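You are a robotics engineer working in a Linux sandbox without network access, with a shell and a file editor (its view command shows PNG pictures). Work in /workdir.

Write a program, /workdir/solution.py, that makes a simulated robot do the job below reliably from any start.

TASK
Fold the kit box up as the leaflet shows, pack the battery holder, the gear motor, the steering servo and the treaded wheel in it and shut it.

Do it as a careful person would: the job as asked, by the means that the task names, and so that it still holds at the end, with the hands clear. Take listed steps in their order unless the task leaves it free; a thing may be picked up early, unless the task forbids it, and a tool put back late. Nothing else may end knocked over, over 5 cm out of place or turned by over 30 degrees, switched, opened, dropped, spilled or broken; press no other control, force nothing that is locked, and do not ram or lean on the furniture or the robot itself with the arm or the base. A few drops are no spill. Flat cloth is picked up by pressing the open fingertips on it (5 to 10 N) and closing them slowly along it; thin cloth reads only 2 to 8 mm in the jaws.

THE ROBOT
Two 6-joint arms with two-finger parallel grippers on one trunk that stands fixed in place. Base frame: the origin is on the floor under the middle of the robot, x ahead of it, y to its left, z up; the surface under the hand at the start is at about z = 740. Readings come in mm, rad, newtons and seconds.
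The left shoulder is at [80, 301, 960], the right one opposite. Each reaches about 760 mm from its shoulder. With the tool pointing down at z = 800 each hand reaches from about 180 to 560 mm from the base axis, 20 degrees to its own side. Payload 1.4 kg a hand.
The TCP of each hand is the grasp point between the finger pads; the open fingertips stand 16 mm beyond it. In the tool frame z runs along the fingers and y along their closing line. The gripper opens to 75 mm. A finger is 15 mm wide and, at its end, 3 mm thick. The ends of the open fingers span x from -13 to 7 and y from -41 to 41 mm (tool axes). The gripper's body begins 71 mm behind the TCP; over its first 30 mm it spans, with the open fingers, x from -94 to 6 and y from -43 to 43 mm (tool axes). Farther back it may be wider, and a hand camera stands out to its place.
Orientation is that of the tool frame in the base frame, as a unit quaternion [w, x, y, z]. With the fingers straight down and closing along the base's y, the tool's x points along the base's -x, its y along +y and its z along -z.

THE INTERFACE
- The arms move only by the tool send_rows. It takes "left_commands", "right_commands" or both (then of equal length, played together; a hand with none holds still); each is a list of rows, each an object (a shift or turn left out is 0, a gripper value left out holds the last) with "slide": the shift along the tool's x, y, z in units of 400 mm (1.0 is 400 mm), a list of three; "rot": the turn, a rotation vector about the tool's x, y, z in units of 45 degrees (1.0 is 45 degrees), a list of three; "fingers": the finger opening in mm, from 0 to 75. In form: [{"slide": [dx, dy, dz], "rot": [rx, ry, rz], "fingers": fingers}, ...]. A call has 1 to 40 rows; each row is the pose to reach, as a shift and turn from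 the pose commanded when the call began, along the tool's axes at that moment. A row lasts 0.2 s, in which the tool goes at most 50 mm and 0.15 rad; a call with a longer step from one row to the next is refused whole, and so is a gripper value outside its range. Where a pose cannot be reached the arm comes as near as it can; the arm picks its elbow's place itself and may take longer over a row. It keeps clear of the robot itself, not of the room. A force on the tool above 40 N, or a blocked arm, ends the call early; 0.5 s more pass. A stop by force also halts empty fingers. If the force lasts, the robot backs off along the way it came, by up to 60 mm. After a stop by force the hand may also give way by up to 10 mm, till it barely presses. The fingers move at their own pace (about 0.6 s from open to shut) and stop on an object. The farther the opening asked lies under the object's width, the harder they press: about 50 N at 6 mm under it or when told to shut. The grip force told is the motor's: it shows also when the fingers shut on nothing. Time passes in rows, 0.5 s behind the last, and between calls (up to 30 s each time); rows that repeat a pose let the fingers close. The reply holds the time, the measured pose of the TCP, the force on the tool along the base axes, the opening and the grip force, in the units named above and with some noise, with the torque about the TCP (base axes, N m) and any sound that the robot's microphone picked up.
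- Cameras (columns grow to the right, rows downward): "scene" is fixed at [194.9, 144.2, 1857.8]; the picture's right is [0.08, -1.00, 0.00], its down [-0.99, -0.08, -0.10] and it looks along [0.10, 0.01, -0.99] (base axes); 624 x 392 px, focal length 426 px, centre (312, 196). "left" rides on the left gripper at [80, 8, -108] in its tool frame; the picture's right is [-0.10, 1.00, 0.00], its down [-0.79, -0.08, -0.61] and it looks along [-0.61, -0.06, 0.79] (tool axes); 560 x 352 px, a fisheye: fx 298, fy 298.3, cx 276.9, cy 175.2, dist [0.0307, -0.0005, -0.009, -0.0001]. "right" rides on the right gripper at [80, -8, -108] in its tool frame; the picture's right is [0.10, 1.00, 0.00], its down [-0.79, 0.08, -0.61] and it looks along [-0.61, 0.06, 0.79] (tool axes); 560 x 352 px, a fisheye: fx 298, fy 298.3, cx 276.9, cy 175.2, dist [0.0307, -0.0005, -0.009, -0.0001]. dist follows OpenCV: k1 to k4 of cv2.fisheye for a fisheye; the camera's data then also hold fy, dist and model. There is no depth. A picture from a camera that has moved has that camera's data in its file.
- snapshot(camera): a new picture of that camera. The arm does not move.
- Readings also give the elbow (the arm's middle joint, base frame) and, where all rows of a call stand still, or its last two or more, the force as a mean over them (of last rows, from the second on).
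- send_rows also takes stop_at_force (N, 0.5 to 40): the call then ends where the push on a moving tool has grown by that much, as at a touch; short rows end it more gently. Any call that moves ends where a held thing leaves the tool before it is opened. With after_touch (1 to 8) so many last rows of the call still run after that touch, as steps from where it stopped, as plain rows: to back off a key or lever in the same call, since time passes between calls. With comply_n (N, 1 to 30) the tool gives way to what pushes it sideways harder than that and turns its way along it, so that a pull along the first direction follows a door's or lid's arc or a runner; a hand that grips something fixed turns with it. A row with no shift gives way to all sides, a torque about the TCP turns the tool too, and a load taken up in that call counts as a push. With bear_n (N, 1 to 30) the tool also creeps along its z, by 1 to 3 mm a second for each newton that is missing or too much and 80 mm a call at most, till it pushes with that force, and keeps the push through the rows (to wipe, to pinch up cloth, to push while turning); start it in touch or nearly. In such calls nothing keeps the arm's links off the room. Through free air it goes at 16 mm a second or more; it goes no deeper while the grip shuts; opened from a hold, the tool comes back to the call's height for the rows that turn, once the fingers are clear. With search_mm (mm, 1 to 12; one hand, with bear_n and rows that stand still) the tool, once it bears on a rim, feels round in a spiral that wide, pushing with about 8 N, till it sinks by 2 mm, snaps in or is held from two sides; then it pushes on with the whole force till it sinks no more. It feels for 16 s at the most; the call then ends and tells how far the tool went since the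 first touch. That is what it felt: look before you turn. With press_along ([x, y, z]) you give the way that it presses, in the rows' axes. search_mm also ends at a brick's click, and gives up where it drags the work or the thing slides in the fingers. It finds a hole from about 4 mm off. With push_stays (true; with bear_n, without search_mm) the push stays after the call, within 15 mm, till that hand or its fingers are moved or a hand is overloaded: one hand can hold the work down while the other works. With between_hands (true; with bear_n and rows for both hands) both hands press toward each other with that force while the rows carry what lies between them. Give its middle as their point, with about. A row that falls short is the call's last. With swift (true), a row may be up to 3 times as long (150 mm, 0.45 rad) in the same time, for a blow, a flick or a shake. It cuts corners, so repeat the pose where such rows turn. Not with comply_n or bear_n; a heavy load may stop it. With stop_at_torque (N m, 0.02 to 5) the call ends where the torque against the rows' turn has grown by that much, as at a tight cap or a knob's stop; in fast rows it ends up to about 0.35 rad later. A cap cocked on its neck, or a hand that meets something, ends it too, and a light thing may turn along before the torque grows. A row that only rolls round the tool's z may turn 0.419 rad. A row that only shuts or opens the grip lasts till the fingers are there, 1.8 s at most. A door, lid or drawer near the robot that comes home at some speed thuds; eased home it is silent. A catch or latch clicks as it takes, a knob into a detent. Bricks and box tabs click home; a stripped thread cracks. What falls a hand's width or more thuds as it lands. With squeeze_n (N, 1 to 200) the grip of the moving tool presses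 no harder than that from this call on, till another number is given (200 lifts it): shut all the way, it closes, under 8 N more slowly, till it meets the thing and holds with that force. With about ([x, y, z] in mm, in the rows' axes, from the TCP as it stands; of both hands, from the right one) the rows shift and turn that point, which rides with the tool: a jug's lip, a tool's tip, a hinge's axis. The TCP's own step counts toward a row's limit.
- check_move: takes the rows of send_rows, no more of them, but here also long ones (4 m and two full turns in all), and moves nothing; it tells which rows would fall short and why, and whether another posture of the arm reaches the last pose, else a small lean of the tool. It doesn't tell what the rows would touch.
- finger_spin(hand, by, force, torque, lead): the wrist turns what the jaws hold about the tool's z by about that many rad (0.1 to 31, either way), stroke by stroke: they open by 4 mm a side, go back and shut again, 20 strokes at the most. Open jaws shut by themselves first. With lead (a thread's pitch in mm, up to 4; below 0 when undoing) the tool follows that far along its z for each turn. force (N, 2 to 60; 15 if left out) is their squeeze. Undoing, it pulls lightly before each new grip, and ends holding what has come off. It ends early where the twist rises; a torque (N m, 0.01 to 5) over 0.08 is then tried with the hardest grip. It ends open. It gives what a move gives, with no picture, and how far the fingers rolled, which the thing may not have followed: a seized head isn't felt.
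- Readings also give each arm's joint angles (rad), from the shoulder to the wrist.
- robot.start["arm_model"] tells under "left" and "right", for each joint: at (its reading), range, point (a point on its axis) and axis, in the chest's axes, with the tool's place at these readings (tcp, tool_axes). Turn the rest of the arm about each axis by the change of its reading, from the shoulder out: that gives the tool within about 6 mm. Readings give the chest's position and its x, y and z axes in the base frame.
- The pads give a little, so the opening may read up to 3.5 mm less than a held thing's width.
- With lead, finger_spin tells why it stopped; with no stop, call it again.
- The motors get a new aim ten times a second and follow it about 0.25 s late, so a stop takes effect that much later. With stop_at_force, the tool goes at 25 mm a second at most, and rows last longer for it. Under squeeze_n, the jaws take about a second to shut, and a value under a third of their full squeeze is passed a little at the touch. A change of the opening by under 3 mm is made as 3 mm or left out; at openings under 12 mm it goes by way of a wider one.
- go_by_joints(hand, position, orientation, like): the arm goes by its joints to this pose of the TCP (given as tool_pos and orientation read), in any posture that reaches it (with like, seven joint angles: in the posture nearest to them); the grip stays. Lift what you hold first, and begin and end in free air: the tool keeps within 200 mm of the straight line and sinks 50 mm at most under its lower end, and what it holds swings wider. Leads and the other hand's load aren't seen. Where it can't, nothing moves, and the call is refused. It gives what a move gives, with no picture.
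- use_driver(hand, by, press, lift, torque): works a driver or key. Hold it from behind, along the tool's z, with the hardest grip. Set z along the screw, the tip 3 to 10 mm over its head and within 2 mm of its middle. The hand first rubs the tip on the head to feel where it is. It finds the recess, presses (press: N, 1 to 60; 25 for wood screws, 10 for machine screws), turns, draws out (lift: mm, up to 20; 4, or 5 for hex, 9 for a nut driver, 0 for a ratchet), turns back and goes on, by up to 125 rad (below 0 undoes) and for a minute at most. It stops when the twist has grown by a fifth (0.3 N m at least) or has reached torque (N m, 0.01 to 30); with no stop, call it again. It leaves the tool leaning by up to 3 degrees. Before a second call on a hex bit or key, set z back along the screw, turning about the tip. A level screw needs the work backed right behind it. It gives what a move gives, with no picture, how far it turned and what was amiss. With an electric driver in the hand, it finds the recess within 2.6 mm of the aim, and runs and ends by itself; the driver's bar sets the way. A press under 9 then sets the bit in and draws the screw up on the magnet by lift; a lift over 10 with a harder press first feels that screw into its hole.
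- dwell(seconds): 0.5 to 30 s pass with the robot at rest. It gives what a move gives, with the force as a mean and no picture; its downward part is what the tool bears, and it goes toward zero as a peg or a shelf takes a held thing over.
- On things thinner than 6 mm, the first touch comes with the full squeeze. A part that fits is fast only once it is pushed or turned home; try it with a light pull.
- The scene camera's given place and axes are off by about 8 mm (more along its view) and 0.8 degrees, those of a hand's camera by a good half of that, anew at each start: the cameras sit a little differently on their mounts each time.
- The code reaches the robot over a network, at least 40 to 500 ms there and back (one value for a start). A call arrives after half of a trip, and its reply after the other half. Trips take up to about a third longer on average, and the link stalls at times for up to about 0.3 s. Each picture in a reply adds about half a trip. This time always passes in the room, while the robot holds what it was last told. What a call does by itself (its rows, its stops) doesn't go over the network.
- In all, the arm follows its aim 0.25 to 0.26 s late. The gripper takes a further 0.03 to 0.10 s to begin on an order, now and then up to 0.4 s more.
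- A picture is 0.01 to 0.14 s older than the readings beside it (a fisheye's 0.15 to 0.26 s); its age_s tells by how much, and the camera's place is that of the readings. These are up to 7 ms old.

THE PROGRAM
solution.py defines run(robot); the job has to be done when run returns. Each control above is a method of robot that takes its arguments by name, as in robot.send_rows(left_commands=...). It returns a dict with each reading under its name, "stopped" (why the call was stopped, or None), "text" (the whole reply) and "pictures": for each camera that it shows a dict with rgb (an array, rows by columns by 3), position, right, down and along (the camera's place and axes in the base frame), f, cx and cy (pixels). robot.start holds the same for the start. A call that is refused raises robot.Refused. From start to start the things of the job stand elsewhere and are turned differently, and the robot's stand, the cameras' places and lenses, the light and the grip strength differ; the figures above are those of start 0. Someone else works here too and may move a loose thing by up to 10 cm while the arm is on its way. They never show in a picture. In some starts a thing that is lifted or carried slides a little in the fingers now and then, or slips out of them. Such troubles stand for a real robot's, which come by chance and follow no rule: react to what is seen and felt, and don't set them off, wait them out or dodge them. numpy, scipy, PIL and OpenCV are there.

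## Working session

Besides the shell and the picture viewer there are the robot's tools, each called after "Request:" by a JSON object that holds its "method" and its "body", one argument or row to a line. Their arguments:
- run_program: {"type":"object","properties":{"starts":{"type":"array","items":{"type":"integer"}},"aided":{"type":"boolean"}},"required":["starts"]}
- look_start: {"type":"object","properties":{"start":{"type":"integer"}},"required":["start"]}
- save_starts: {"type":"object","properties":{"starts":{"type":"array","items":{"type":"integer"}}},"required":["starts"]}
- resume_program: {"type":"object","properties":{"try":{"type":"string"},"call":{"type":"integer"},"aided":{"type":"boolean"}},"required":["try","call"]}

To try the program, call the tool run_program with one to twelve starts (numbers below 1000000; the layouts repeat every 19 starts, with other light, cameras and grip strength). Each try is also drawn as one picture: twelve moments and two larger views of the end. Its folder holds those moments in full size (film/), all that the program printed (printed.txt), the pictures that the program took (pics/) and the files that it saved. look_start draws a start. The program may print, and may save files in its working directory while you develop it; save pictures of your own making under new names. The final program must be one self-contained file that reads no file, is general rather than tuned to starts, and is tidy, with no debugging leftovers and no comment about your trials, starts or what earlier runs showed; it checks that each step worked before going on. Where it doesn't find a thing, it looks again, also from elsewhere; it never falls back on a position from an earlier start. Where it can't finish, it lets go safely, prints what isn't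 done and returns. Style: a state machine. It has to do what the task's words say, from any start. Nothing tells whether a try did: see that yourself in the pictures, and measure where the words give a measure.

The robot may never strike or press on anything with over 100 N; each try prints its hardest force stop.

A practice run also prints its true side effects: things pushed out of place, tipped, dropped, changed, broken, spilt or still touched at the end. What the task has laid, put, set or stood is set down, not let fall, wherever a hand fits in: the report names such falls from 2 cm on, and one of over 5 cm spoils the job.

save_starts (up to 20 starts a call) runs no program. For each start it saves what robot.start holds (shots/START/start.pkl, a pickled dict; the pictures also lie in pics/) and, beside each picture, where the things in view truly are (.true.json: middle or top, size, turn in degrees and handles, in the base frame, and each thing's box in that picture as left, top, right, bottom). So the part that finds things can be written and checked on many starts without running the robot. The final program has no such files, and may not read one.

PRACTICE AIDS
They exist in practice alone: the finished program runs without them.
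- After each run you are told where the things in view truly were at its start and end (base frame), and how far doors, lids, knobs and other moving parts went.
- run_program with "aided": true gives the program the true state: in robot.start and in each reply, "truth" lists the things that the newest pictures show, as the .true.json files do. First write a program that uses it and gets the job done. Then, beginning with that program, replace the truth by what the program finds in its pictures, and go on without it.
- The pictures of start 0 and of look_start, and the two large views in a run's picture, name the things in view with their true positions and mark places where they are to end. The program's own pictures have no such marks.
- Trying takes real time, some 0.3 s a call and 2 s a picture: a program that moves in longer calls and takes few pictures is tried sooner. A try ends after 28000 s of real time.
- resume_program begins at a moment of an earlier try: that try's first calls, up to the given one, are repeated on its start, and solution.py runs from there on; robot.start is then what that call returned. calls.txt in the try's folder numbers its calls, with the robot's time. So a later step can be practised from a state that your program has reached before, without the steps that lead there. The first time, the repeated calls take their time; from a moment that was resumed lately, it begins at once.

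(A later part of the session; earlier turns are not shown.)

```bash
cd /workdir && cat src/10_geom.py src/20_model.py src/40_arm.py
```

```text
"""Folds a mailer box from its flat blank, packs four parts in it and shuts it.

The arms work in the box's frame: its origin is the middle of the box's floor on the table, y runs toward
the lid and x away from the robot. Lengths are in mm, forces in N and crease angles in degrees.
"""
from collections import namedtuple
from functools import cached_property
from itertools import product

import cv2
import numpy as np
from scipy.linalg import block_diag
from scipy.optimize import least_squares
from scipy.spatial.transform import Rotation

X, Y, UP = np.eye(3)
DOWN = np.diag([-1., 1., -1.])
NOTHING = np.zeros(3)


class Trouble(Exception):
    """A step did not work out."""


class NoWay(Trouble):
    """A planned move is out of reach or would meet something; none of it has been sent."""


def vec(*values):
    return np.array(values, float)


def sind(angle):
    return np.sin(np.radians(angle))


def cosd(angle):
    return np.cos(np.radians(angle))


def atand(y, x):
    return np.degrees(np.arctan2(y, x))


def norm(v):
    return np.linalg.norm(v, axis=-1)


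def rot(turn):
    """Matrix of a rotation vector that is given in degrees."""
    angle = np.sqrt(np.dot(turn, turn))
    if angle < 1e-10:
        return np.eye(3)
    x, y, z = np.asarray(turn) / angle
    K = np.array([[0, -z, y], [z, 0, -x], [-y, x, 0]])
    return np.eye(3) + sind(angle) * K + (1 - cosd(angle)) * K @ K


def unrot(R):
    return np.degrees(Rotation.from_matrix(R).as_rotvec())


def nearest_rotation(columns):
    u, _, v = np.linalg.svd(np.array(columns, float).T)
    return u @ v


def steps(start, end, size):
    """Evenly spaced values after start, up to and including end."""
    return np.linspace(start, end, int(abs(end - start) / size) + 2)[1:]


# ---------------------------------------------------------------- the box

def _mirrored(half):
    return half + [(-x, y) for x, y in half[::-1]]


# name: (parent, a point of the crease, direction away from it, outline), as the blank lies flat
PANELS = {
    'floor': (None, (0, 0), (0, 0), _mirrored([(86.5, -81.6), (86.5, 81.6)])),
    'front': ('floor', (0, -81.6), (0, -1), _mirrored([(86.5, -129.5), (86.5, -81.6)])),
    'top': ('front', (0, -129.5), (0, -1), _mirrored([(83, -136.6), (83, -129.5)])),
    'inner': ('top', (0, -136.6), (0, -1), _mirrored([(30, -180.5), (32, -183.5), (62, -183.5), (64, -180.5),
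                                                      (81, -180.5), (83, -136.6)])),
    'back': ('floor', (0, 81.6), (0, 1), _mirrored([(86.5, 81.6), (86.5, 129.5)])),
    'lid': ('back', (0, 129.5), (0, 1), _mirrored([(82.5, 129.5), (82.5, 282.5)])),
    'flap': ('lid', (0, 282.5), (0, 1), _mirrored([(75.7, 282.5), (65.7, 321.5)])),
}
for _s, _n in ((1, '+'), (-1, '-')):
    for _name, _parent, _at, _out, _outline in (
            ('side', 'floor', (86.5, 0), (1, 0), [(86.5, -78.2), (134, -78.2), (134, 78.2), (86.5, 78.2)]),
            ('front ear', 'side' + _n, (110, -78.2), (0, -1),
             [(88.5, -78.2), (88.5, -136.5), (121.5, -136.5), (131.8, -117.5), (131.8, -78.2)]),
            ('back ear', 'side' + _n, (110, 78.2), (0, 1),
             [(88.5, 78.2), (131.8, 78.2), (131.8, 115), (121.5, 133.4), (88.5, 133.4)]),
            ('wing', 'lid', (82.5, 215), (1, 0),
             [(82.5, 135), (95, 140.5), (110, 155.7), (121, 181), (121, 260), (82.5, 274.7)])):
        PANELS[_name + _n] = (_parent, (_s * _at[0], _at[1]), (_s * _out[0], _out[1]),
                              [(_s * x, y) for x, y in _outline[::_s]])
NAMES = list(PANELS)
SLOT = [(29.3, -76.1), (29.3, -71.8), (65.3, -71.8), (65.3, -76.1)]


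def panel_frames(angles):
    """Turn and shift of each panel, from the flat blank to the box with these crease angles."""
    frames = {}
    for name, (parent, at, out, _) in PANELS.items():
        if parent is None:
            frames[name] = np.eye(3), np.zeros(3)
            continue
        R, t = frames[parent]
        pivot = np.array([*at, 1.5])
        Q = rot(vec(out[1], -out[0], 0) * angles.get(name, 0))
        frames[name] = R @ Q, t + R @ (pivot - Q @ pivot)
    return frames


def _rim_points(outlines, spacing):
    """Points along outlines, with their outward normals (none at a corner) and the number of their outline."""
    points, normals, owner = [], [], []
    for i, outline in enumerate(outlines):
        for a, b in zip(np.array(outline, float), np.roll(outline, -1, 0)):
            length = norm(b - a)
            n = max(1, round(length / spacing))
            for k in range(n):
                points.append([*(a + (b - a) * k / n), 1.5])
                normals.append(np.array([b[1] - a[1], a[0] - b[0], 0]) / length * (k > 0))
                owner.append(i)
    return np.array(points), np.array(normals), np.array(owner)


RIM, RIM_OUT, RIM_PANEL = _rim_points([PANELS[name][3] for name in NAMES], 4)
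SLOT_RIM, SLOT_OUT, _ = _rim_points([[(s * x, y) for x, y in SLOT[::s]] for s in (1, -1)], 1.5)


def folded(angles, points=RIM, owner=RIM_PANEL):
    frames = panel_frames(angles)
    R = np.array([frames[n][0] for n in NAMES])[owner]
    return np.einsum('nij,nj->ni', R, points) + np.array([frames[n][1] for n in NAMES])[owner]


def sprung_back(angle):
    """Where a crease comes to rest after it has been bent this far."""
    return max(0., .57 * (angle - 12.5))


class Box:
    """What is known of the box: its place, its crease angles and how sure these are."""

    def __init__(self):
        self.origin, self.yaw, self.mirror = vec(0, 0, 740), 0., 1
        self.angles = dict.fromkeys(NAMES[1:], 0.)
        self.doubt = {}

    @property
    def axes(self):
        """A box whose lid lies to the right has a mirrored frame, so the same moves serve with the arms swapped."""
        return rot(UP * self.yaw) * [self.mirror, 1, 1]

    def to_world(self, points):
        return points @ self.axes.T + self.origin

    def from_world(self, points):
        return (points - self.origin) @ self.axes

    def expect(self, angles, doubt=8.):
        self.angles.update(angles)
        self.doubt.update(dict.fromkeys(angles, doubt))


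# ---------------------------------------------------------------- moving

JOINTS = [0, 1, 3, 4, 5, 6]
STIFFNESS = vec(80, 80, 80, 10, 10, 10) * 1000      # N mm per rad
FRICTION_LAG = np.radians([.25, .6, .4, .3, .4, .3])
USUAL_POSTURE = vec(.6, .8, 1.6, .75, 1.57, 0)
FINGERTIPS = vec(1, 0, 16)
OPEN, FULL_SQUEEZE = 75, 200
# Balls round the hand (x, y, z, radius in the tool frame); the first four ride on the fingers.
HAND_BALLS = np.array([[1, 2, 10, 6], [1, -2, 10, 6], [-10, 6, -42, 19], [-10, -6, -42, 19],
                       [-70, 30, -80, 22], [-70, -30, -80, 22], [-10, 28, -90, 22], [-10, -28, -90, 22],
                       [95, 0, -112, 22], [37, 0, -111, 12], [-46, 0, -132, 35.]])
BALL_SPREAD = np.outer([.5, -.5, .5, -.5] + [0] * 7, Y)
RADII = np.r_[HAND_BALLS[:, 3], 48, 59, 35, 35]     # with the wrist and the forearm
PLATE_FRONT, PLATE_HEIGHT = 170, 810                # the plate that both arms stand on

Row = namedtuple('Row', 'aim lag command load fingers')


class Chain:
    """Kinematics of one arm."""

    def __init__(self, model, chest):
        self.home, self.limits = np.array(model['at'])[JOINTS], np.array(model['range'])[JOINTS]
        self.points, axes = np.array(model['point'])[JOINTS] + chest, np.array(model['axis'])[JOINTS]
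        self.axes = axes / norm(axes)[:, None]
        self.tcp, self.tool = np.array(model['tcp']) + chest, nearest_rotation(model['tool_axes'])

    def forward(self, q):
        """Place and axes of the tool, then a point and the axis of each joint."""
        R, t, points, axes = np.eye(3), np.zeros(3), [], []
        for point, axis, angle in zip(self.points, self.axes, np.degrees(q - self.home)):
            points.append(R @ point + t)
            axes.append(R @ axis)
            Q = rot(axis * angle)
            t, R = t + R @ (point - Q @ point), R @ Q
        return R @ self.tcp + t, R @ self.tool, np.array(points), np.array(axes)

    def jacobian(self, q, point=None):
        p, _, points, axes = self.forward(q)
        return np.vstack([np.cross(axes, (p if point is None else point) - points).T, axes.T])

    def margin(self, q):
        return min((q - self.limits[:, 0]).min(), (self.limits[:, 1] - q).min())

    def inverse(self, p, R, q):
        scale = np.repeat([1 / 200, 1], 3)
        for _ in range(40):
            p1, R1, points, axes = self.forward(q)
            miss = np.r_[p - p1, np.radians(unrot(R @ R1.T))] * scale
            if miss @ miss < 1e-8:
                return q
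            J = np.vstack([np.cross(axes, p1 - points).T, axes.T]) * scale[:, None]
            dq = np.linalg.solve(J.T @ J + 1e-4 * np.eye(6), J.T @ miss)
            q = q + dq * min(1, .4 / np.abs(dq).max())
        raise NoWay('a pose is out of reach')


class Arm:
    """Plans rows for one soft arm. They lead the aim by the joints' friction and by the load that is wanted."""

    def __init__(self, rig, name, start):
        self.rig, self.box, self.name = rig, rig.box, name
        self.chain = Chain(start['arm_model'][name], np.array(start['chest position']))
        self.assume(np.zeros(9))
        self.read(start)
        self.commanded = self.reading
        self.sent = Row(self.q, np.zeros(6), self.q, np.zeros(6), OPEN)
        self.rows = []
        self.sag, self.friction = np.zeros(6), FRICTION_LAG
        self.point, self.squeeze = FINGERTIPS, FULL_SQUEEZE
        view, (p, R) = View(start['pictures'][name]), self.reading
        self.mount = R.T @ (view.p - p), R.T @ view.R
        self.mount_fits = []

    def assume(self, errors):
        """Sets the hidden errors: an offset for each joint (degrees) and the tool's shift in the usual posture."""
        self.errors, self.joint_error, self.twist = errors, np.radians(errors[:6]), np.eye(3)
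        self.shift = errors[6:] - self.chain.jacobian(USUAL_POSTURE)[:3] @ self.joint_error

    def read(self, reply):
        w, x, y, z = reply[self.name + '_orientation']
        self.reading = np.array(reply[self.name + '_tool_pos']), Rotation.from_quat([x, y, z, w]).as_matrix()
        self.q = self.chain.inverse(*self.reading, np.array(reply[self.name + '_joint angles'])[JOINTS])
        self.opening = reply[self.name + '_opening']

    @property
    def other(self):
        return next(arm for arm in self.rig.arms if arm is not self)

    @property
    def last(self):
        return self.rows[-1] if self.rows else self.sent

    def world_pose(self, q):
        """Where the tool truly is at these joint readings."""
        p, R = self.chain.forward(q + self.joint_error)[:2]
        return p + self.shift, self.twist @ R

    def pose(self, q=None):
        """The working point and the tool's axes in the box frame, as measured or at the given joint readings."""
        p, R = self.world_pose(self.q if q is None else q)
        turn = self.box.axes.T @ R * [1, self.box.mirror, 1]
        return self.box.from_world(p) + turn @ self.point, turn

    @property
    def tip(self):
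        return self.pose()[0]

    @property
    def aim(self):
        return self.pose(self.last.aim)[0]

    def solve(self, tip, turn, near=None):
        """Joint readings that bring the working point to a pose in the box frame."""
        p = self.box.to_world(tip - turn @ self.point) - self.shift
        R = self.twist.T @ self.box.axes @ turn * [1, self.box.mirror, 1]
        if near is None:
            bearing = np.arctan2(*(p - self.chain.points[0])[1::-1])
            roll = (bearing - np.arctan2(-R[1, 0], -R[0, 0]) + np.pi) % (2 * np.pi) - np.pi
            near = np.r_[bearing * self.chain.axes[0, 2], USUAL_POSTURE[1:5], roll * self.chain.axes[0, 2]]
        q = self.chain.inverse(p, R, near + self.joint_error) - self.joint_error
        if self.chain.margin(q) < .02:
            raise NoWay('a pose is beyond the joints of the %s arm' % self.name)
        return q

    def balls(self, q, fingers=0):
        p, R, joints, _ = self.chain.forward(q)
        forearm = [joints[3] + (joints[2] - joints[3]) * share for share in (0, .25, .5)]
        return np.vstack([p + (HAND_BALLS[:, :3] + BALL_SPREAD * fingers) @ R.T, joints[4], *forearm])

    def clearance(self, row):
        """Room between this arm and the rest of the robot, the less of what is aimed at and what is commanded."""
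        gaps, other = [], self.other.last
        for q, other_q in (row.aim, other.aim), (row.command, other.command):
            mine, theirs = self.balls(q, row.fingers), self.other.balls(other_q, other.fingers)
            plate = np.maximum([mine[:, 0] - PLATE_FRONT, abs(mine[:, 2] - PLATE_HEIGHT) - 20], 0)
            gaps += [(norm(mine[:, None] - theirs) - RADII[:, None] - RADII).min(), (norm(plate.T) - RADII).min()]
        return min(gaps)

    def add(self, aim, load, fingers):
        """Queues one row, or as many as the limits of a row ask for."""
        last = self.last
        p, R = self.chain.forward(aim)[:2]
        lag = np.clip(last.lag + (aim - last.aim) * 4 / FRICTION_LAG, -1, 1)
        give = load @ self.chain.jacobian(aim, p + R @ (self.point * [1, self.box.mirror, 1])) / STIFFNESS
        command = np.clip(aim + lag * self.friction + self.sag + give, *(self.chain.limits + [.01, -.01]).T)
        row = Row(aim, lag, command, load, fingers)
        room = self.clearance(row)
        if room < 0 and room < self.clearance(last):
            raise NoWay('the %s arm would meet the robot' % self.name)
        (p0, R0), (p1, R1) = self.chain.forward(last.command)[:2], self.chain.forward(command)[:2]
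        count = int(max(norm(p1 - p0) / 45, norm(unrot(R1 @ R0.T)) / 7.7)) + 1
        for share in np.arange(1, count + 1) / count:
            self.rows.append(row._replace(command=last.command + (command - last.command) * share))

    def to(self, tip=None, turn=None, push=NOTHING, torque=NOTHING, fingers=None, step=30):
        """Queues a straight move, during which the load on the working point changes to the one given."""
        first = self.last
        tip0, turn0 = self.pose(first.aim)
        shift = NOTHING if tip is None else tip - tip0
        swing = NOTHING if turn is None else unrot(turn @ turn0.T)
        load = np.r_[self.box.axes @ push, self.box.axes @ torque * self.box.mirror] - first.load
        spread = 0 if fingers is None else fingers - first.fingers
        count = max(norm(shift) / step, norm(shift) / 42 + norm(swing) / 6.3 + norm(load / [4, 4, 8, 1e3, 1e3, 1e3]))
        count = max(1, int(np.ceil(count - 1e-3)))
        for share in np.arange(1, count + 1) / count:
            aim = self.solve(tip0 + shift * share, rot(swing * share) @ turn0, self.last.aim)
            self.add(aim, first.load + load * share, first.fingers + spread * share)
        return self

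    def by(self, shift, **how):
        return self.to(self.aim + shift, **how)

    def wait(self, rows, fingers=None):
        self.rows += [self.last if fingers is None else self.last._replace(fingers=fingers)] * rows
        return self

    def go(self, squeeze=None):
        self.squeeze = squeeze or self.squeeze
        return self.rig.play()

    def sweep(self, goal, fingers):
        """Queues a move by the joints, which has to stay clear of the table and the box."""
        start = self.last.aim
        card = self.box.to_world(folded(self.box.angles))
        for share in steps(0, 1, min(1, 32 / (norm(self.balls(goal) - self.balls(start)).max() + 1))):
            q = start + (goal - start) * share
            balls = self.balls(q + self.joint_error, fingers) + self.shift
            if min(np.r_[norm(balls[:, None] - card).min(1) - RADII, balls[:, 2] - RADII - self.box.origin[2] - 22]) < 12:
                raise NoWay('the %s hand would brush the box' % self.name)
            self.add(q, np.zeros(6), fingers)

    def travel(self, tip, turn, fingers=None, above=70):
        """Queues the way to a pose: up, across and down, as low as is free."""
        fingers = self.last.fingers if fingers is None else fingers
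        start, kept = self.aim, list(self.rows)
        for height in range(above, 280, 35):
            try:
                if start[2] < height:
                    self.to(vec(*start[:2], height))
                self.sweep(self.solve(vec(*tip[:2], max(height, tip[2])), turn), fingers)
                return self.to(tip)
            except NoWay as why:
                self.rows, failure = list(kept), why
        raise failure

    def anchor(self):
        """Takes the fingers to be at their aim: under load the joint readings drift though the fingertips stay."""
        (p, R), (p1, R1) = self.world_pose(self.q), self.world_pose(self.sent.aim)
        self.shift, self.twist = self.shift + p1 - p, R1 @ R.T @ self.twist
        self.sent = self.sent._replace(aim=self.q)

    def follow(self, way, marks, size, within=5.):
        """Follows way(value) = (place, axes, push, opening); at each mark it mends the push till the hand is there."""
        extra = NOTHING
        for first, mark in zip(marks, marks[1:]):
            for values in steps(first, mark, size), [mark], [mark]:
                for tip, turn, push, fingers in map(way, values):
                    self.to(tip, turn, push + extra, fingers=fingers)
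                self.go()
                p, R = self.chain.forward(self.q)[:2]
                J = self.box.axes.T @ self.chain.jacobian(self.q, p + R @ self.point)[:3]
                extra = extra + 1.3 * np.linalg.solve(J / STIFFNESS @ J.T + 2 * np.eye(3), self.aim - self.tip)
                extra = np.clip(extra, -10, 10)
                if norm(self.aim - self.tip) < within:
                    break
        return self

    def arrive(self):
        """Plays the queue, which ends in free air, and learns from the miss how the joints sag and stick."""
        if self.rows:
            self.wait(1).go()
            miss = np.clip(self.sent.aim - self.q, -.01, .01) * (abs(self.sent.lag) > .9)
            self.sag, self.friction = self.sag + miss * .25, np.maximum(self.friction + miss * self.sent.lag * .25, 0)
        return self

    def settle(self, within=1.8):
        """Arrives, and goes again while the hand is off to one side."""
        for _ in range(3):
            goal = self.arrive().sent
            if norm((self.tip - self.aim)[:2]) < within:
                break
            self.sent = goal._replace(aim=self.q)
            self.add(goal.aim, goal.load, goal.fingers)
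        return self


class Rig:
    """The robot with its cameras. A Kalman filter tracks the box's place and the hidden errors of both arms."""

    def __init__(self, robot):
        self.robot, self.box = robot, Box()
        self.arms = [Arm(self, name, robot.start) for name in ('left', 'right')]
        self.spread = np.diag(np.r_[15, 15, 1.5, 2, [.7, 1, 1.5, 3, 1.5, 1.5, 6, 6, 4] * 2] ** 2.)

    def play(self):
        """Sends the queued rows of both arms together."""
        reply = None
        while any(arm.rows for arm in self.arms):
            count = min(40, max(len(arm.rows) for arm in self.arms))
            call, ends = {}, []
            for arm in (arm for arm in self.arms if arm.rows):
                rows, arm.rows = (arm.rows + [arm.last] * count)[:count], arm.rows[count:]
                (p0, R0), poses = arm.commanded, [arm.chain.forward(row.command)[:2] for row in rows]
                call[arm.name + '_commands'] = [
                    dict(slide=(R0.T @ (p - p0) / 400).tolist(), rot=(unrot(R0.T @ R) / 45).tolist(),
                         fingers=float(np.clip(row.fingers, 0, OPEN))) for row, (p, R) in zip(rows, poses)]
                ends.append((arm, rows[-1], poses[-1]))
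            reply = self.robot.send_rows(**call, squeeze_n=min(arm.squeeze for arm, _, _ in ends))
            for arm, arm.sent, arm.commanded in ends:
                arm.read(reply)
            if reply['stopped'] or 'out of reach' in reply['text'] or 'would meet' in reply['text']:
                for arm, _, _ in ends:
                    arm.rows, arm.commanded = [], arm.reading
                    arm.sent = Row(arm.q, np.zeros(6), arm.q, np.zeros(6), arm.sent.fingers)
                raise Trouble('a move was cut short')
        return reply

    def hand_view(self, arm):
        """A new picture from a hand, placed in the box frame, with both arms masked."""
        arm.arrive().assume(arm.errors)
        view = View(self.robot.snapshot(camera=arm.name)['pictures'][arm.name])
        view.p, view.R = arm.mount
        if arm.opening > OPEN - 2 and len(arm.mount_fits) < 9:
            fix = fit_mount(view, OPEN)
            arm.mount_fits += [] if fix is None else [fix]
        fix = np.median(arm.mount_fits or [np.zeros(6)], 0)
        view.p, view.R = view.mount = view.p + fix[:3], rot(fix[3:]) @ view.R
        for body in hand_bodies(arm.opening):
            view.hide(body)
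        p, R = arm.world_pose(arm.q)
        view.p, view.R = p + R @ view.p, R @ view.R
        p, R = arm.other.world_pose(arm.other.q)
        for body in hand_bodies(arm.other.opening):
            view.hide(p + body @ R.T, 8)
        for centre, radius in zip(arm.other.balls(arm.other.q)[8:], RADII[8:]):
            view.hide(centre + np.vstack([np.eye(3), -np.eye(3)]) * radius * 1.3, 8)
        view.p, view.R = self.box.from_world(view.p), self.box.axes.T @ view.R
        return view

    def stirred(self, shift=6., turn=2.):
        """Notes that the box may have been pushed by about this much."""
        self.spread[[0, 1, 3], [0, 1, 3]] += vec(shift, shift, turn) ** 2

    def sensitivity(self, arm):
        """How the tool's pose in the box frame depends on the filter's state."""
        box, J = self.box, arm.chain.jacobian(arm.q)
        H, first = np.zeros((6, 22)), 4 + 9 * self.arms.index(arm)
        H[:3, :3] = -np.eye(3)
        H[:, 3] = -np.r_[np.radians(np.cross(UP, arm.world_pose(arm.q)[0] - box.origin)), UP]
        H[:, first:first + 6] = np.vstack([np.radians(J - arm.chain.jacobian(USUAL_POSTURE))[:3], J[3:]])
        H[:3, first + 6:first + 9] = np.eye(3)
        return block_diag(box.axes, box.axes * box.mirror).T @ H

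    def look(self, arm, *guesses):
        """Measures the box from a hand. Guesses are other crease angles that it may have."""
        view = self.hand_view(arm)
        box, H, camera = self.box, self.sensitivity(arm), (view.p, view.R)
        pivot = box.from_world(arm.world_pose(arm.q)[0])
        wide = np.diag([25, 25, 0, 0, 0, 12])[[0, 1, 2, 5]]
        for reach, moves in ((24, np.zeros((1, 6))), (40, np.vstack([wide, -wide]))):
            prior = H @ self.spread @ H.T + np.diag(np.repeat([2., .6], 3) ** 2)
            fits = []
            for guess, move in product(({}, *guesses), moves):
                view.p, view.R = camera
                fits.append(fit_box(view, {**box.angles, **guess}, box.doubt, pivot, prior, reach, move))
            fit = min(fits, key=lambda f: f.mismatch)
            if fit.share > .7:
                break
            self.stirred(20, 8)
        self.seen = view, fit
        if fit.share < .5 or fit.agreeing < 25:
            raise Trouble('the box does not look as it should')
        view.p, view.R, box.angles, box.doubt = fit.p, fit.R, fit.angles, fit.doubt
        gain = self.spread @ H.T @ np.linalg.inv(prior)
        change, self.spread = gain @ fit.move, self.spread - gain @ (prior - fit.spread) @ gain.T
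        box.origin, box.yaw = box.origin + change[:3], box.yaw + change[3]
        for each, errors in zip(self.arms, change[4:].reshape(2, 9)):
            each.assume(each.errors + errors)
        (p, R), seen = arm.world_pose(arm.q), box.axes @ fit.R @ view.mount[1].T
        arm.shift, arm.twist = arm.shift + box.to_world(fit.p) - seen @ view.mount[0] - p, seen @ R.T
        return view
```

```bash
cd /workdir && cat src/50_fold.py dev/e2.py dev/log.py b.sh o.sh p.sh
```

```text
# ---------------------------------------------------------------- creasing

def facing(yaw):
    """Tool axes with the fingers down; at 0 they close along y and the camera is on the robot's side."""
    return rot(UP * yaw) @ DOWN


class Crease:
    """A panel that hinges on card which lies on the table."""

    def __init__(self, box, name, at, out, length, yaw):
        self.box, self.name, self.length, self.turn = box, name, length, facing(yaw)
        self.hinge, self.out, self.axis = vec(*at, 1.5), out, np.cross(out, UP)

    @property
    def angle(self):
        return self.box.angles[self.name]

    def ray(self, angle):
        return self.out * cosd(angle) + UP * sind(angle)

    def edge(self, angle, radius=None):
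        """A point of the panel's outer face."""
        return self.hinge + (radius or self.length) * self.ray(angle) + 1.5 * self.ray(angle - 90)


class Pinch:
    """Bends a panel with one hand: one finger stands on the card and holds it down, the other draws the edge in.

    The hand rolls over its standing finger so that the edge never has to slip on the other finger's pad.
    """

    def __init__(self, arm, crease, most_tilt):
        self.arm, self.crease, self.most_tilt = arm, crease, most_tilt
        self.start = max(crease.angle, 0)
        height = crease.edge(self.start)[2]
        self.depth = deepest = height - min(2, height / 3)
        for _ in range(4):
            self.first_tilt = np.degrees(np.arcsin((height - self.depth - 3) / OPEN))
            reach = crease.ray(self.first_tilt) * (OPEN - 5)
            self.foot = (self.finger(self.start, self.first_tilt) - reach) * [1, 1, 0] + 3 * UP
            self.depth = min(deepest, max(10, crease.length - norm(self.foot - crease.hinge) * sind(most_tilt - 2)))

    def finger(self, angle, tilt):
        """Place of the drawing fingertip."""
        return self.crease.edge(angle) + self.crease.ray(max(tilt - 90, angle - 180)) * self.depth

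    def shape(self, angle):
        """Tilt and opening of the hand when the panel stands at this angle."""
        out = self.crease.out
        span = self.crease.edge(angle) - self.foot
        tilt = atand(span[2], span @ out) - np.degrees(np.arcsin(min(1, self.depth / norm(span))))
        span = self.finger(angle, tilt if norm(span) > self.depth * 1.2 else 0) - self.foot
        return atand(span[2], span @ out), norm(span)

    def pose(self, tilt, opening, lift=0):
        crease = self.crease
        return self.foot + crease.ray(tilt) * opening / 2 + UP * lift, rot(crease.axis * tilt) @ crease.turn

    def lean(self, tilt, opening, carried=0., draw=0., **how):
        """Queues a move with the hand pressing down; carried is the part of that which the drawing finger bears."""
        crease, press = self.crease, 24 + tilt / 10
        torque = crease.axis * ((press / 2 - carried) * opening * cosd(tilt))
        return self.arm.to(*self.pose(tilt, opening), -press * UP - draw * crease.out, torque, **how)

    def survey(self):
        """A pose from which the camera, swung outward, sees how high the edge stands."""
        crease = self.crease
        tip = crease.hinge + crease.out * (crease.length - 20) + UP * (crease.edge(self.start)[2] + 25)
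        return tip, rot(np.cross(crease.turn[:, 0], crease.out) * 30) @ crease.turn

    def bend(self, limit):
        """Bends the panel as far as the hand may tilt, and tells how far that is."""
        arm, tilt, reached = self.arm, self.first_tilt, self.start
        on_table, ahead = 6 * (self.depth < 6), 10 if self.start < 35 else 3
        squeeze = 13 if self.start < 20 else 18
        arm.to(*self.pose(tilt, OPEN, self.depth + 18)).to(*self.pose(tilt, OPEN, 8), step=12).settle().by(-8 * UP, step=4)
        self.lean(tilt, OPEN, on_table).go()
        arm.anchor()
        self.lean(tilt, OPEN, on_table, 4).wait(1, OPEN - 5 - ahead).go(squeeze)
        for angle in steps(self.start, limit, 5):
            if self.shape(angle)[0] > self.most_tilt + 1:
                break
            reached = angle
            self.roll_to(angle, 5, ahead)
        arm.go(squeeze)
        for angle in steps(reached, min(reached - 10, 100), 15):
            tilt = self.roll_to(angle, 0, -2)
        self.lean(tilt, OPEN, fingers=OPEN, step=5).go()
        arm.to().by(UP * (25 + OPEN / 2 * sind(tilt)), turn=self.crease.turn).go(FULL_SQUEEZE)
        return reached

    def roll_to(self, angle, draw, ahead):
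        tilt, opening = self.shape(angle)
        carried = np.interp(angle, [self.start, self.start + 10, 105, 150], [0, -5, -3, 10 if draw else 0])
        self.lean(tilt, opening, carried, draw, fingers=max(12, opening - ahead))
        return tilt


def crease_in_stages(rig, arm, crease, wanted, tries=5, most_tilt=40, limit=155):
    box = rig.box
    arm.point = FINGERTIPS
    guesses = []
    for _ in range(tries + 1):
        arm.travel(*Pinch(arm, crease, most_tilt).survey(), fingers=OPEN)
        rig.look(arm, *guesses)
        checkpoint(rig, crease.name)
        before = crease.angle
        if before > wanted or _ == tries:
            return
        end = Pinch(arm, crease, most_tilt).bend(limit)
        after = sprung_back(end)
        box.expect({crease.name: after}, 12)
        guesses = [{crease.name: before}, {crease.name: (before + after) / 2}]
        rig.stirred()


def hold_down(rig, arm, at, turn, press, bias=NOTHING):
    """Sets the open fingers on flat card and leaves them pressing on it."""
    arm.point = FINGERTIPS
    arm.travel(vec(*at, 14), turn, fingers=OPEN).settle(4).by(-11 * UP, step=6).to(push=bias - press * UP).go()


def lift_off(arm):
    arm.to().by(70 * UP).go()


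def turn_ear(rig, arm, name, yaw):
    """Sweeps an ear in with one finger, then pinches it flat to its side wall so that it springs back to square."""
    box, turn = rig.box, facing(yaw)
    side, (x, y), (_, way), _ = PANELS[name]
    touch = vec(np.sign(x) * 131.8, y + way * 38, 0)
    outward = turn[:, 1] * np.sign(turn[0, 1] * x)
    arm.point = vec(7, 0, -4)

    def hand(angle):
        R, t = panel_frames({side: max(box.angles[side], min(angle * 3, 82)), name: angle})[name]
        opening = max(0, 38 * sind(angle) + np.interp(angle, [0, 100, 140], [0, 16, 6]))
        tip = R @ touch + t + outward * (opening / 2 + np.interp(angle, [70, 110], [8, 0]))
        return tip, turn, R[:, 2] * [angle < 90, 1, 0] * np.interp(angle, [-5, 10, 180], [0, .7, 4]), opening

    start = min(box.angles[name], 0) - 25
    arm.travel(hand(30)[0] + 45 * UP, turn, fingers=OPEN, above=90)
    rig.look(arm)
    arm.to(hand(start)[0] + 28 * UP, fingers=0).settle(3).by(-28 * UP).follow(hand, [start, 45, 105, 168], 10, 8)
    arm.wait(1, fingers=0).go(20)
    arm.wait(1, fingers=15).to(*hand(100)[:2], fingers=60, step=6).by(40 * UP).go()
    arm.squeeze = FULL_SQUEEZE
    box.expect({name: 93})
    rig.stirred(3, 1)


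def fold_over(rig, arm, crease, opening, lean, press):
    """Sweeps a panel that stands ajar right over and presses it flat, so that it springs back to about square."""
    turn, depth = rot(crease.axis * -lean) @ crease.turn, 13
    arm.point = FINGERTIPS + crease.out @ crease.turn * (opening / 2 if opening else -3)

    def hand(angle):
        tip = crease.edge(angle) - crease.ray(max(angle, 90)) * depth
        push = crease.out * np.interp(angle, [120, 165], [-4, -1]) + UP * np.interp(angle, [90, 165], [0, -10])
        return np.maximum(tip, [-np.inf, -np.inf, 5]), turn, push, opening

    arm.travel(hand(crease.angle)[0] + crease.out * 10, turn, fingers=opening).settle(3)
    arm.follow(hand, [crease.angle, 75, 105, 135, 165], 7, 7).to(push=-press * UP).wait(1).go()
    arm.to(*hand(140)[:2], -3 * UP).to(*hand(115)[:2]).to(*hand(90)[:2]).to(hand(75)[0] + 6 * UP).by(30 * UP).go()
    rig.box.expect({crease.name: 87})
    rig.stirred(3, 1)


def lift_front(rig, arm):
    """Lifts the front wall by the standing inner wall, so that it stays ajar with the inner wall square to it."""
    crease = Crease(rig.box, 'front', (-25, -81.6), -Y, 55, 0)
    arm.point = FINGERTIPS

    def hand(angle, tilt, pull):
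        tip = crease.hinge + crease.ray(angle) * crease.length + crease.ray(90 + tilt) * 20
        return tip, rot(crease.axis * tilt) @ crease.turn, crease.ray(90 + angle / 2) * pull

    arm.travel(vec(-25, -140, 60), crease.turn, fingers=50).settle(3).to(vec(-25, -140, 16))
    arm.to(*hand(0, 0, 0), fingers=14, step=3).go()
    arm.wait(1, fingers=0).go(30)
    for angle in steps(0, 65, 8):
        arm.to(*hand(angle, angle * .2, 1 + angle / 30))
    arm.go()
    arm.to(*hand(45, 20, 1)).to(*hand(29, 25, 0)).go()
    arm.wait(2, fingers=30).go()
    arm.by(crease.ray(108) * 34).go(FULL_SQUEEZE)
    rig.box.expect({'front': 29, 'inner': 84, 'top': 5})


# The outer fingertip's height, the hand's tilt, its opening and its downward push as it rolls the inner wall in.
FRONT_ROLL = np.array([(35, -42, OPEN, 0), (35, -42, 46, 0), (34, -20, 38, 4), (30, 0, 28, 7), (20, 0, 18, 8), (16, 0, 12, 8)])


def roll_front(rig, arm):
    """Raises the front wall on one finger, rolls the inner wall over the ears with the other and pinches it home."""
    crease = Crease(rig.box, 'front', (-25, -81.6), -Y, 56, 0)
    arm.point = FINGERTIPS

    def hand(finger, tilt, opening, push):
        return finger - crease.ray(tilt) * opening / 2, rot(crease.axis * tilt) @ crease.turn, push, opening

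    def raising(angle):
        finger = crease.edge(angle) - crease.ray(max(angle, 48)) * 21
        return hand(finger, -42, OPEN, crease.ray(angle + 90) * (1 + angle / 25))

    def rolling(stage):
        height, tilt, opening, down = (np.interp(stage, range(len(FRONT_ROLL)), column) for column in FRONT_ROLL.T)
        return hand(vec(-25, -85, height), tilt, opening, vec(0, 3, -down))

    tip, turn = raising(crease.angle)[:2]
    arm.travel(tip - 12 * Y, turn, fingers=OPEN, above=110).settle(3).follow(raising, [crease.angle, 84], 7)
    arm.follow(rolling, range(len(FRONT_ROLL)), .25)
    arm.wait(2, fingers=0).go()
    checkpoint(rig, 'pinched')


def park(arm):
    s = 1 if arm.name == 'left' else -1
    arm.travel(arm.box.from_world(vec(280, 400 * s, 900)), facing(0)).go()
LEANING = rot(X * -38) @ facing(-90)
def main(robot, rig):
    L, R = rig.arms; box = rig.box
    for a in rig.arms: a.squeeze = 200
    L.travel(vec(0, 190, 100), facing(-90), OPEN); rig.look(L)
    hold_down(rig, L, (0, 190), LEANING, 25)
    checkpoint(rig, 'held')
    for s, n in ((-1, 'side-'), (1, 'side+')):
        fold_over(rig, R, Crease(box, n, (86.5 * s, 0), X * s, 47.5, 90), OPEN, 0, 26)
    checkpoint(rig, 'sides')

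# ======== DEV ONLY
import pickle, sys, traceback, base64, zlib, io
np.set_printoptions(suppress=True, precision=1, linewidth=170)
OUT = open('out.txt', 'w'); TRUE = {}; SHOWN = {}; DEV = dict(n=0, look=0)
def say(*a): print(*a, file=OUT, flush=True)
def ints(v): return ','.join('%.0f' % x for x in np.ravel(v)).replace('-0,', '0,')
TN = {'left side': 'side-', 'right side': 'side+', 'left front ear': 'front ear-', 'right front ear': 'front ear+', 'left back ear': 'back ear-', 'right back ear': 'back ear+', 'front wall': 'front', 'wall top': 'top', 'inner wall': 'inner', 'back wall': 'back', 'lid': 'lid', 'lid flap': 'flap', 'left lid wing': 'wing-', 'right lid wing': 'wing+'}
def short(n): return n.replace('front ear', 'fe').replace('back ear', 'be').replace('side', 's').replace('wing', 'w')
def note_truth(r):
    T = r.get('truth', [])
    for t in T:
        if t['name'] == 'kit box': TRUE['box'] = np.array([*t['centre'], t['yaw'], t['tilt']])
    for t in T:
        if 'now' in t:
            n = TN[t['name'][8:]]
            if abs(TRUE.get('box', [0] * 4)[3]) > 90: n = n.translate(str.maketrans('+-', '-+'))
            TRUE[n] = np.array([t['now']])
        elif not t['name'].startswith('kit'): TRUE[t['name'].split()[1]] = np.array([*t['centre'], t['yaw'], t['tilt']])
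def changes():
    o = []
    for k, v in TRUE.items():
        if np.abs(v - SHOWN.get(k, 0)).max() > 1.6: SHOWN[k] = v; o.append(short(k) + '=' + ints(v))
    return ' '.join(sorted(o))
def caller():
    f = sys._getframe(2)
    while f.f_code.co_name in ('go', 'play', 'hand_view', 'look', 'dlook', 'dplay', 'settle', 'arrive'): f = f.f_back
    return f.f_code.co_name
class Proxy:
    def __init__(s, r): s.r = r; s.start = r.start; s.Refused = r.Refused; note_truth(r.start)
    def __getattr__(s, n):
        def f(**k):
            r = getattr(s.r, n)(**k); DEV['n'] += 1; note_truth(r); DEV['reply'] = r
            if n != 'snapshot':
                extra = [l for l in r['text'].split('\n') if l and not l.startswith(('left_', 'right_', 'chest', 'time')) and 'allow a turn' not in l]
                if extra or r.get('stopped'): say('   !', n, str(extra)[:200])
            return r
        return f
_play, _look = Rig.play, Rig.look
def dplay(rig, **k):
    arms = [a for a in rig.arms if a.rows]
    try: return _play(rig, **k)
    finally:
        c = changes()
        for a in arms:
            tip, R = a.pose(); t0, R0 = a.pose(a.sent.aim); p, Q = a.chain.forward(a.q)[:2]
            J = a.chain.jacobian(a.q, p + Q @ a.point)[:3].T / STIFFNESS[:, None]
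            F = rig.box.axes.T @ np.linalg.lstsq(J / FRICTION_LAG[:, None], (a.sent.command - a.q - a.sent.lag * a.friction - a.sag) / FRICTION_LAG, rcond=None)[0]
            say('%s%d' % ('*' if c else '#', DEV['n']), a.name[0], caller(), ints(t0), 'e' + ints(tip - t0), 'r' + ints(unrot(R @ R0.T)), 'F' + ints(-rig.box.axes.T @ DEV['reply'][a.name + '_ft_force']), 'o%.0f' % a.opening + ('/%.0f' % DEV['reply'][a.name + '_finger_force']).replace('/0', '').replace('/-0', ''), c); c = ''
def overlay(view, fit, tag):
    im = view.rgb[..., ::-1].copy(); im[view.hidden > 0, 0] = 110; view.p, view.R = fit.p, fit.R
    for u in view.project(folded(fit.angles, RIM + UP * 1.5)): cv2.circle(im, tuple(np.clip(u * 8, -1e4, 1e4).astype(int).tolist()), 4, (0, 255, 0), -1, shift=3)
    if view.k is not None: im = np.ascontiguousarray(im[::-1, ::-1])
    cv2.imwrite('look%03d%s.png' % (DEV['n'], tag), im)
def dlook(rig, arm, *g, **k):
    arm.arrive(); t0, R0 = arm.pose(); rig.seen = None; big = [n for n, d in rig.box.doubt.items() if d > 4]
    try: return _look(rig, arm, *g, **k)
    finally:
        if rig.seen:
            view, fit = rig.seen; rig.seen = None; overlay(view, fit, arm.name[0]); t, R = arm.pose(); b = rig.box
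            say('L%d' % DEV['n'], arm.name[0], caller(), '%d/%.2f/%.0f' % (fit.agreeing, fit.share, fit.mismatch), 'd' + ints(t - t0), 'r' + ints(unrot(R @ R0.T)), 'boxerr' + ints(np.r_[b.origin[:2], b.yaw] - TRUE['box'][[0, 1, 3]]) if 'box' in TRUE else 'box' + ints([*b.origin[:2], b.yaw]),
                *['%s %.0f~%.0f(%s)' % (short(n), fit.angles[n], d, ints(TRUE.get(n, []))) for n, d in fit.doubt.items() if n in big or abs(fit.angles[n] - TRUE.get(n, fit.angles[n])) > 4])
Rig.play, Rig.look = dplay, dlook
class Pk(pickle.Pickler):
    def persistent_id(s, o):
        if isinstance(o, Proxy): return 'robot'
        if isinstance(o, type) and globals().get(o.__name__) is o and o is not Rotation: return o.__name__
class Upk(pickle.Unpickler):
    def persistent_load(s, i): return DEV['robot'] if i == 'robot' else globals()[i]
def checkpoint(obj, tag):
    f = io.BytesIO(); Pk(f).dump((obj, DEV['n'], dict(SHOWN), dict(TRUE))); open('cp_%03d.txt' % DEV['n'], 'w').write(base64.b64encode(zlib.compress(f.getvalue())).decode()); say('== CP', DEV['n'], tag)
def run(robot):
    DEV['robot'] = robot = Proxy(robot); obj = None
    if RESUME:
        obj, DEV['n'], s, t = Upk(io.BytesIO(zlib.decompress(base64.b64decode(RESUME)))).load(); SHOWN.update(s); TRUE.update({**t, **TRUE})
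    else: changes()
    try: main(robot, obj)
    except Exception: say('\n'.join(l for l in traceback.format_exc().split('\n') if '^^' not in l and 'File' not in l)[-500:])
# b.sh [run cp]: dev build
cd /workdir; cat src/*.py dev/log.py dev/e2.py > solution.py
if [ -n "$1" ]; then echo "RESUME = '$(cat runs/$1*/cp_$(printf %03d $2).txt)'" >> solution.py; else echo "RESUME = None" >> solution.py; fi
# o.sh [grep-pattern] [run]
cd /workdir; D=$(ls -d runs/${2}* | tail -1); grep -E "${1:-.}" $D/out.txt
# p.sh cols scale names... (of last run)
cd /workdir; D=$(ls -d runs/$RUN* | tail -1); c=$1; s=$2; shift; shift; dev/mo.py b $c $s 0 $(for n in "$@"; do ls $D/$n*.png; done)
```

Request:
{"method": "resume_program", "body": {
  "try": "033_start3",
  "call": 43,
  "aided": true
}}

```text
start 3: the program ran to its end; ended at 144 s after 25 calls; force stops 0; side effects: kit box lid is still touched; picture: runs/043_start3/film.png
truly, at the start (base frame, mm): kit box middle [357.0, -132.0, 741.0], turned -9.0 degrees; battery holder middle [438.0, -417.0, 749.0], turned 53.0 degrees; kit box inside top [357.0, -130.0, 743.0], turned -9.0 degrees; gear motor middle [441.0, 262.0, 749.0], turned -70.0 degrees; steering servo middle [284.0, 199.0, 749.0], turned -140.0 degrees; treaded wheel middle [612.0, -343.0, 749.0], turned 178.0 degrees; kit box left lid wing middle [291.0, 91.0, 741.0], turned to 0.0 degrees (shut 90.0, open 0.0); kit box left back ear middle [265.0, -11.0, 741.0], turned to 0.0 degrees (shut 90.0, open 0.0); kit box lid middle [390.0, 72.0, 741.0], turned to 0.0 degrees (shut 90.0, open 0.0); kit box back wall middle [374.0, -27.0, 741.0], turned to -0.0 degrees (shut 90.0, open 0.0); kit box lid flap middle [405.0, 167.0, 741.0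], turned to 0.0 degrees (shut 90.0, open 0.0); kit box left side middle [248.0, -114.0, 741.0], turned to 0.0 degrees (shut 90.0, open 0.0); kit box right lid wing middle [489.0, 59.0, 741.0], turned to 0.0 degrees (shut 90.0, open 0.0); kit box right back ear middle [483.0, -45.0, 741.0], turned to 0.0 degrees (shut 90.0, open 0.0); kit box right side middle [466.0, -149.0, 741.0], turned to 0.0 degrees (shut 90.0, open 0.0); kit box left front ear middle [231.0, -220.0, 741.0], turned to -0.0 degrees (shut 90.0, open 0.0)
truly, at the end (base frame, mm): kit box middle [407.0, -141.0, 742.0], turned -1.0 degrees; battery holder middle [438.0, -417.0, 749.0], turned 53.0 degrees; kit box inside top [407.0, -140.0, 743.0], turned -1.0 degrees; gear motor middle [441.0, 262.0, 749.0], turned -70.0 degrees; steering servo middle [284.0, 199.0, 749.0], turned -140.0 degrees; treaded wheel middle [612.0, -343.0, 749.0], turned 178.0 degrees; kit box lid middle [410.0, 65.0, 741.0], turned to 0.0 degrees (shut 90.0, open 0.0); kit box right side middle [497.0, -143.0, 765.0], turned to 81.7 degrees (shut 90.0, open 0.0); kit box lid flap middle [411.0, 161.0, 742.0], turned to 0.1 degrees (shut 90.0, open 0.0); kit box right lid wing middle [510.0, 67.0, 742.0], turned to 0.2 degrees (shut 90.0, open 0.0); kit box back wall middle [408.0, -36.0, 741.0], turned to -0.0 degrees (shut 90.0, open 0.0); kit box left lid wing middle [309.0, 69.0, 742.0], turned to 0.1 degrees (shut 90.0, open 0.0); kit box right back ear middle [504.0, -38.0, 764.0], turned to -11.6 degrees (shut 90.0, open 0.0); kit box right front ear middle [501.0, -250.0, 764.0], turned to -11.4 degrees (shut 90.0, open 0.0); kit box front wall middle [406.0, -247.0, 742.0], turned to 0.6 degrees (shut 90.0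, open 0.0); kit box left back ear middle [309.0, -35.0, 761.0], turned to 0.0 degrees (shut 90.0, open 0.0)
truly, parts that move: kit box left lid wing turns from 90 (shut) to 0 (open) degrees: 0 at the start, 0 to 0.1 on the way, 0.1 at the end; kit box left back ear turns from 90 (shut) to 0 (open) degrees: 0 at the start, 0 to 0 on the way, 0 at the end; kit box lid turns from 90 (shut) to 0 (open) degrees: 0 at the start, 0 to 2.7 on the way, 0 at the end; kit box back wall turns from 90 (shut) to 0 (open) degrees: -0 at the start, -1.1 to 0.5 on the way, -0 at the end; kit box lid flap turns from 90 (shut) to 0 (open) degrees: 0 at the start, 0 to 0.1 on the way, 0.1 at the end; kit box left side turns from 90 (shut) to 0 (open) degrees: 0 at the start, 0 to 105.5 on the way, 56.3 at the end; kit box right lid wing turns from 90 (shut) to 0 (open) degrees: 0 at the start, 0 to 0.2 on the way, 0.2 at the end; kit box right back ear turns from 90 (shut) to 0 (open) degrees: 0 at the start, -11.6 to 0 on the way, -11.6 at the end
```

```bash
cd /workdir && sh o.sh
```

```text
#44 l main 0,190,100 e-2,-2,1 r-1,0,-0 F4,-2,0 o75 
L45 l main 67/0.89/15183 d-2,5,-1 r4,1,-0 boxerr1,-9,-1
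#46 l hold_down 0,190,14 e-3,2,-1 r0,0,0 F0,0,-1 o75 
#47 l hold_down 0,190,3 e-10,6,-7 r2,1,-1 F2,-1,-28 o75 
== CP 47 held
#48 r fold_over -140,0,7 e0,0,-0 r0,0,-0 F-1,0,-1 o75 
*49 r follow -100,0,34 e0,-3,-1 r-1,0,1 F6,1,-0 o75 box=392,-138,748,-4,3 lid=3 s-=56
*50 r follow -79,0,35 e-1,-5,-1 r-1,0,1 F4,1,-2 o75 box=394,-139,742,-3,0 lid=0 s-=79
*51 r follow -63,0,27 e-7,0,-2 r0,1,0 F6,3,-3 o75 s-=93
*52 r follow -63,0,27 e-5,0,-3 r0,1,0 F6,2,-3 o75 s-=95
*53 r follow -54,0,12 e-13,0,1 r0,3,0 F8,2,-6 o75 s-=105
#54 r follow -54,0,12 e-13,0,0 r0,3,0 F8,0,-7 o75/1 
*55 r follow -54,0,12 e-1,-4,-1 r-1,0,1 F10,2,-6 o75 box=407,-141,742,-1,0
*56 r fold_over -54,0,12 e-8,-4,-12 r-1,1,1 F5,0,-19 o75 s-=93
*57 r fold_over -100,0,70 e1,0,0 r0,0,-0 F-1,1,1 o75 s-=56
#58 r fold_over 105,0,35 e1,1,3 r0,-1,0 F0,-1,-2 o75 
#59 r follow 100,0,34 e-29,-10,-6 r-2,6,-1 F1,1,-0 o75 
#60 r follow 100,0,34 e-1,4,1 r1,1,0 F-1,-1,0 o75 
#61 r follow 79,0,35 e-3,-1,-6 r0,1,-0 F-2,-2,-1 o75 
#62 r follow 63,0,27 e1,1,-9 r1,0,0 F-2,-1,1 o75 
#63 r follow 63,0,27 e-3,0,-7 r0,1,0 F0,0,2 o75 
#64 r follow 63,0,27 e1,1,0 r0,-1,-0 F0,-1,0 o75 
#65 r follow 54,0,12 e8,3,-5 r1,-1,0 F-3,-1,0 o75 
#66 r follow 54,0,12 e2,-1,-6 r0,0,0 F-1,-2,-1 o75 
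#67 r fold_over 54,0,12 e-10,-2,-16 r0,2,-0 F-1,0,-21 o75 
#68 r fold_over 100,0,70 e1,-1,-2 r0,0,-0 F-2,-1,1 o75 
== CP 68 sides
```

```bash
cd /workdir
sh o.sh . 042; sh o.sh . 041 | tail -22; ls runs/042*/ runs/042*/film | head -30
```

```text
#117 r roll_front -25,-101,37 e-1,-1,-1 r0,0,0 F-1,0,-1 o75 
*118 r follow -25,-59,61 e-1,2,2 r1,1,-0 F-2,4,0 o75 front=84
*119 r follow -25,-68,50 e-2,3,1 r1,1,0 F2,0,-1 o46/1 front=88 inner=73
*120 r follow -25,-67,40 e0,6,11 r2,0,0 F0,4,-8 o38/1 fe+=105 fe-=103 front=93 inner=76 s-=76 top=6
*121 r follow -25,-67,40 e0,6,10 r2,0,0 F1,2,-8 o38/1 inner=78
*122 r follow -25,-67,40 e0,5,8 r2,0,0 F0,2,-12 o38/3 inner=80
*123 r follow -25,-71,30 e0,10,20 r4,1,-0 F2,4,-28 o34/28 inner=86 s-=79
*124 r follow -25,-71,30 e1,9,20 r3,1,-0 F2,2,-29 o32/22 inner=89 s+=80
*125 r follow -25,-71,30 e1,7,19 r2,1,-0 F1,-1,-29 o32/18 inner=90
*126 r follow -25,-76,20 e-3,5,25 r2,1,-0 F2,0,-35 o24/28 fe+=102 inner=98 s+=81 s-=81 top=1
*127 r follow -25,-76,20 e-2,4,25 r2,1,-0 F2,-2,-35 o23/24 fe-=102
*128 r follow -25,-76,20 e-2,3,24 r2,1,-0 F1,-2,-34 o23/23 inner=101
   ! send_rows ['stops so far: 1, the hardest at 40 N', 'stopped in row 2 (right hand): the force on the tool passed its limit at 40 N (the readings are from after the stop); the commanded pose is now the measured o
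*129 r follow -33,-74,40 e0,0,0 r0,0,0 F-1,0,-1 o19/3 box=379,-141,743,-7,1 fe+=90 fe-=90 front=90 inner=129 s+=86 s-=86 top=11
Traceback (most recent call last):
<run_path>.Trouble: a move was cut short
== CP 116 front
#117 r roll_front -25,-106,40 e-1,0,-1 r0,0,0 F0,-1,-0 o75 
*118 r follow -25,-75,61 e-1,4,3 r1,1,-0 F-2,3,2 o75/1 front=63
*119 r follow -25,-57,67 e-1,1,0 r0,0,0 F-1,3,1 o75 front=83
*120 r follow -25,-68,56 e-2,3,1 r0,0,-0 F1,1,-2 o40 fe-=97 front=89 inner=73
*121 r follow -25,-68,48 e0,6,6 r2,0,0 F2,2,-2 o34 fe+=106 fe-=103 front=93 s-=76 top=5
*122 r follow -25,-68,48 e0,5,6 r1,0,0 F0,1,-4 o34 fe+=103 inner=76
*123 r follow -25,-68,48 e0,4,5 r1,0,0 F4,1,-5 o34/1 fe+=101 inner=77
*124 r follow -25,-69,38 e0,8,15 r2,1,-0 F3,1,-20 o30/6 fe+=106 inner=81 s-=78 top=6
#125 r follow -25,-69,38 e1,5,15 r2,1,-0 F2,0,-23 o30/3 
*126 r follow -25,-69,38 e1,5,14 r1,1,-0 F2,-1,-29 o29/3 inner=84
   ! send_rows ['stops so far: 1, the hardest at 45 N', 'stopped in row 4 (right hand): the force on the tool passed its limit at 45 N (the readings are from after the stop); the commanded pose is now the measured o
*127 r follow -36,-67,57 e0,0,0 r0,0,0 F0,-1,-3 o25 box=381,-137,741,-7,0 fe+=95 fe-=98 front=81 inner=89
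Traceback (most recent call last):
<run_path>.Trouble: a move was cut short
runs/042_start3/:
calls.txt
film
film.png
out.txt
printed.txt
solution.py

runs/042_start3/film:
00_216s.png
01_216s.png
02_227s.png
03_227s.png
04_240s.png
05_240s.png
06_253s.png
07_253s.png
08_268s.png
09_268s.png
10_268s.png
11_268s.png
```

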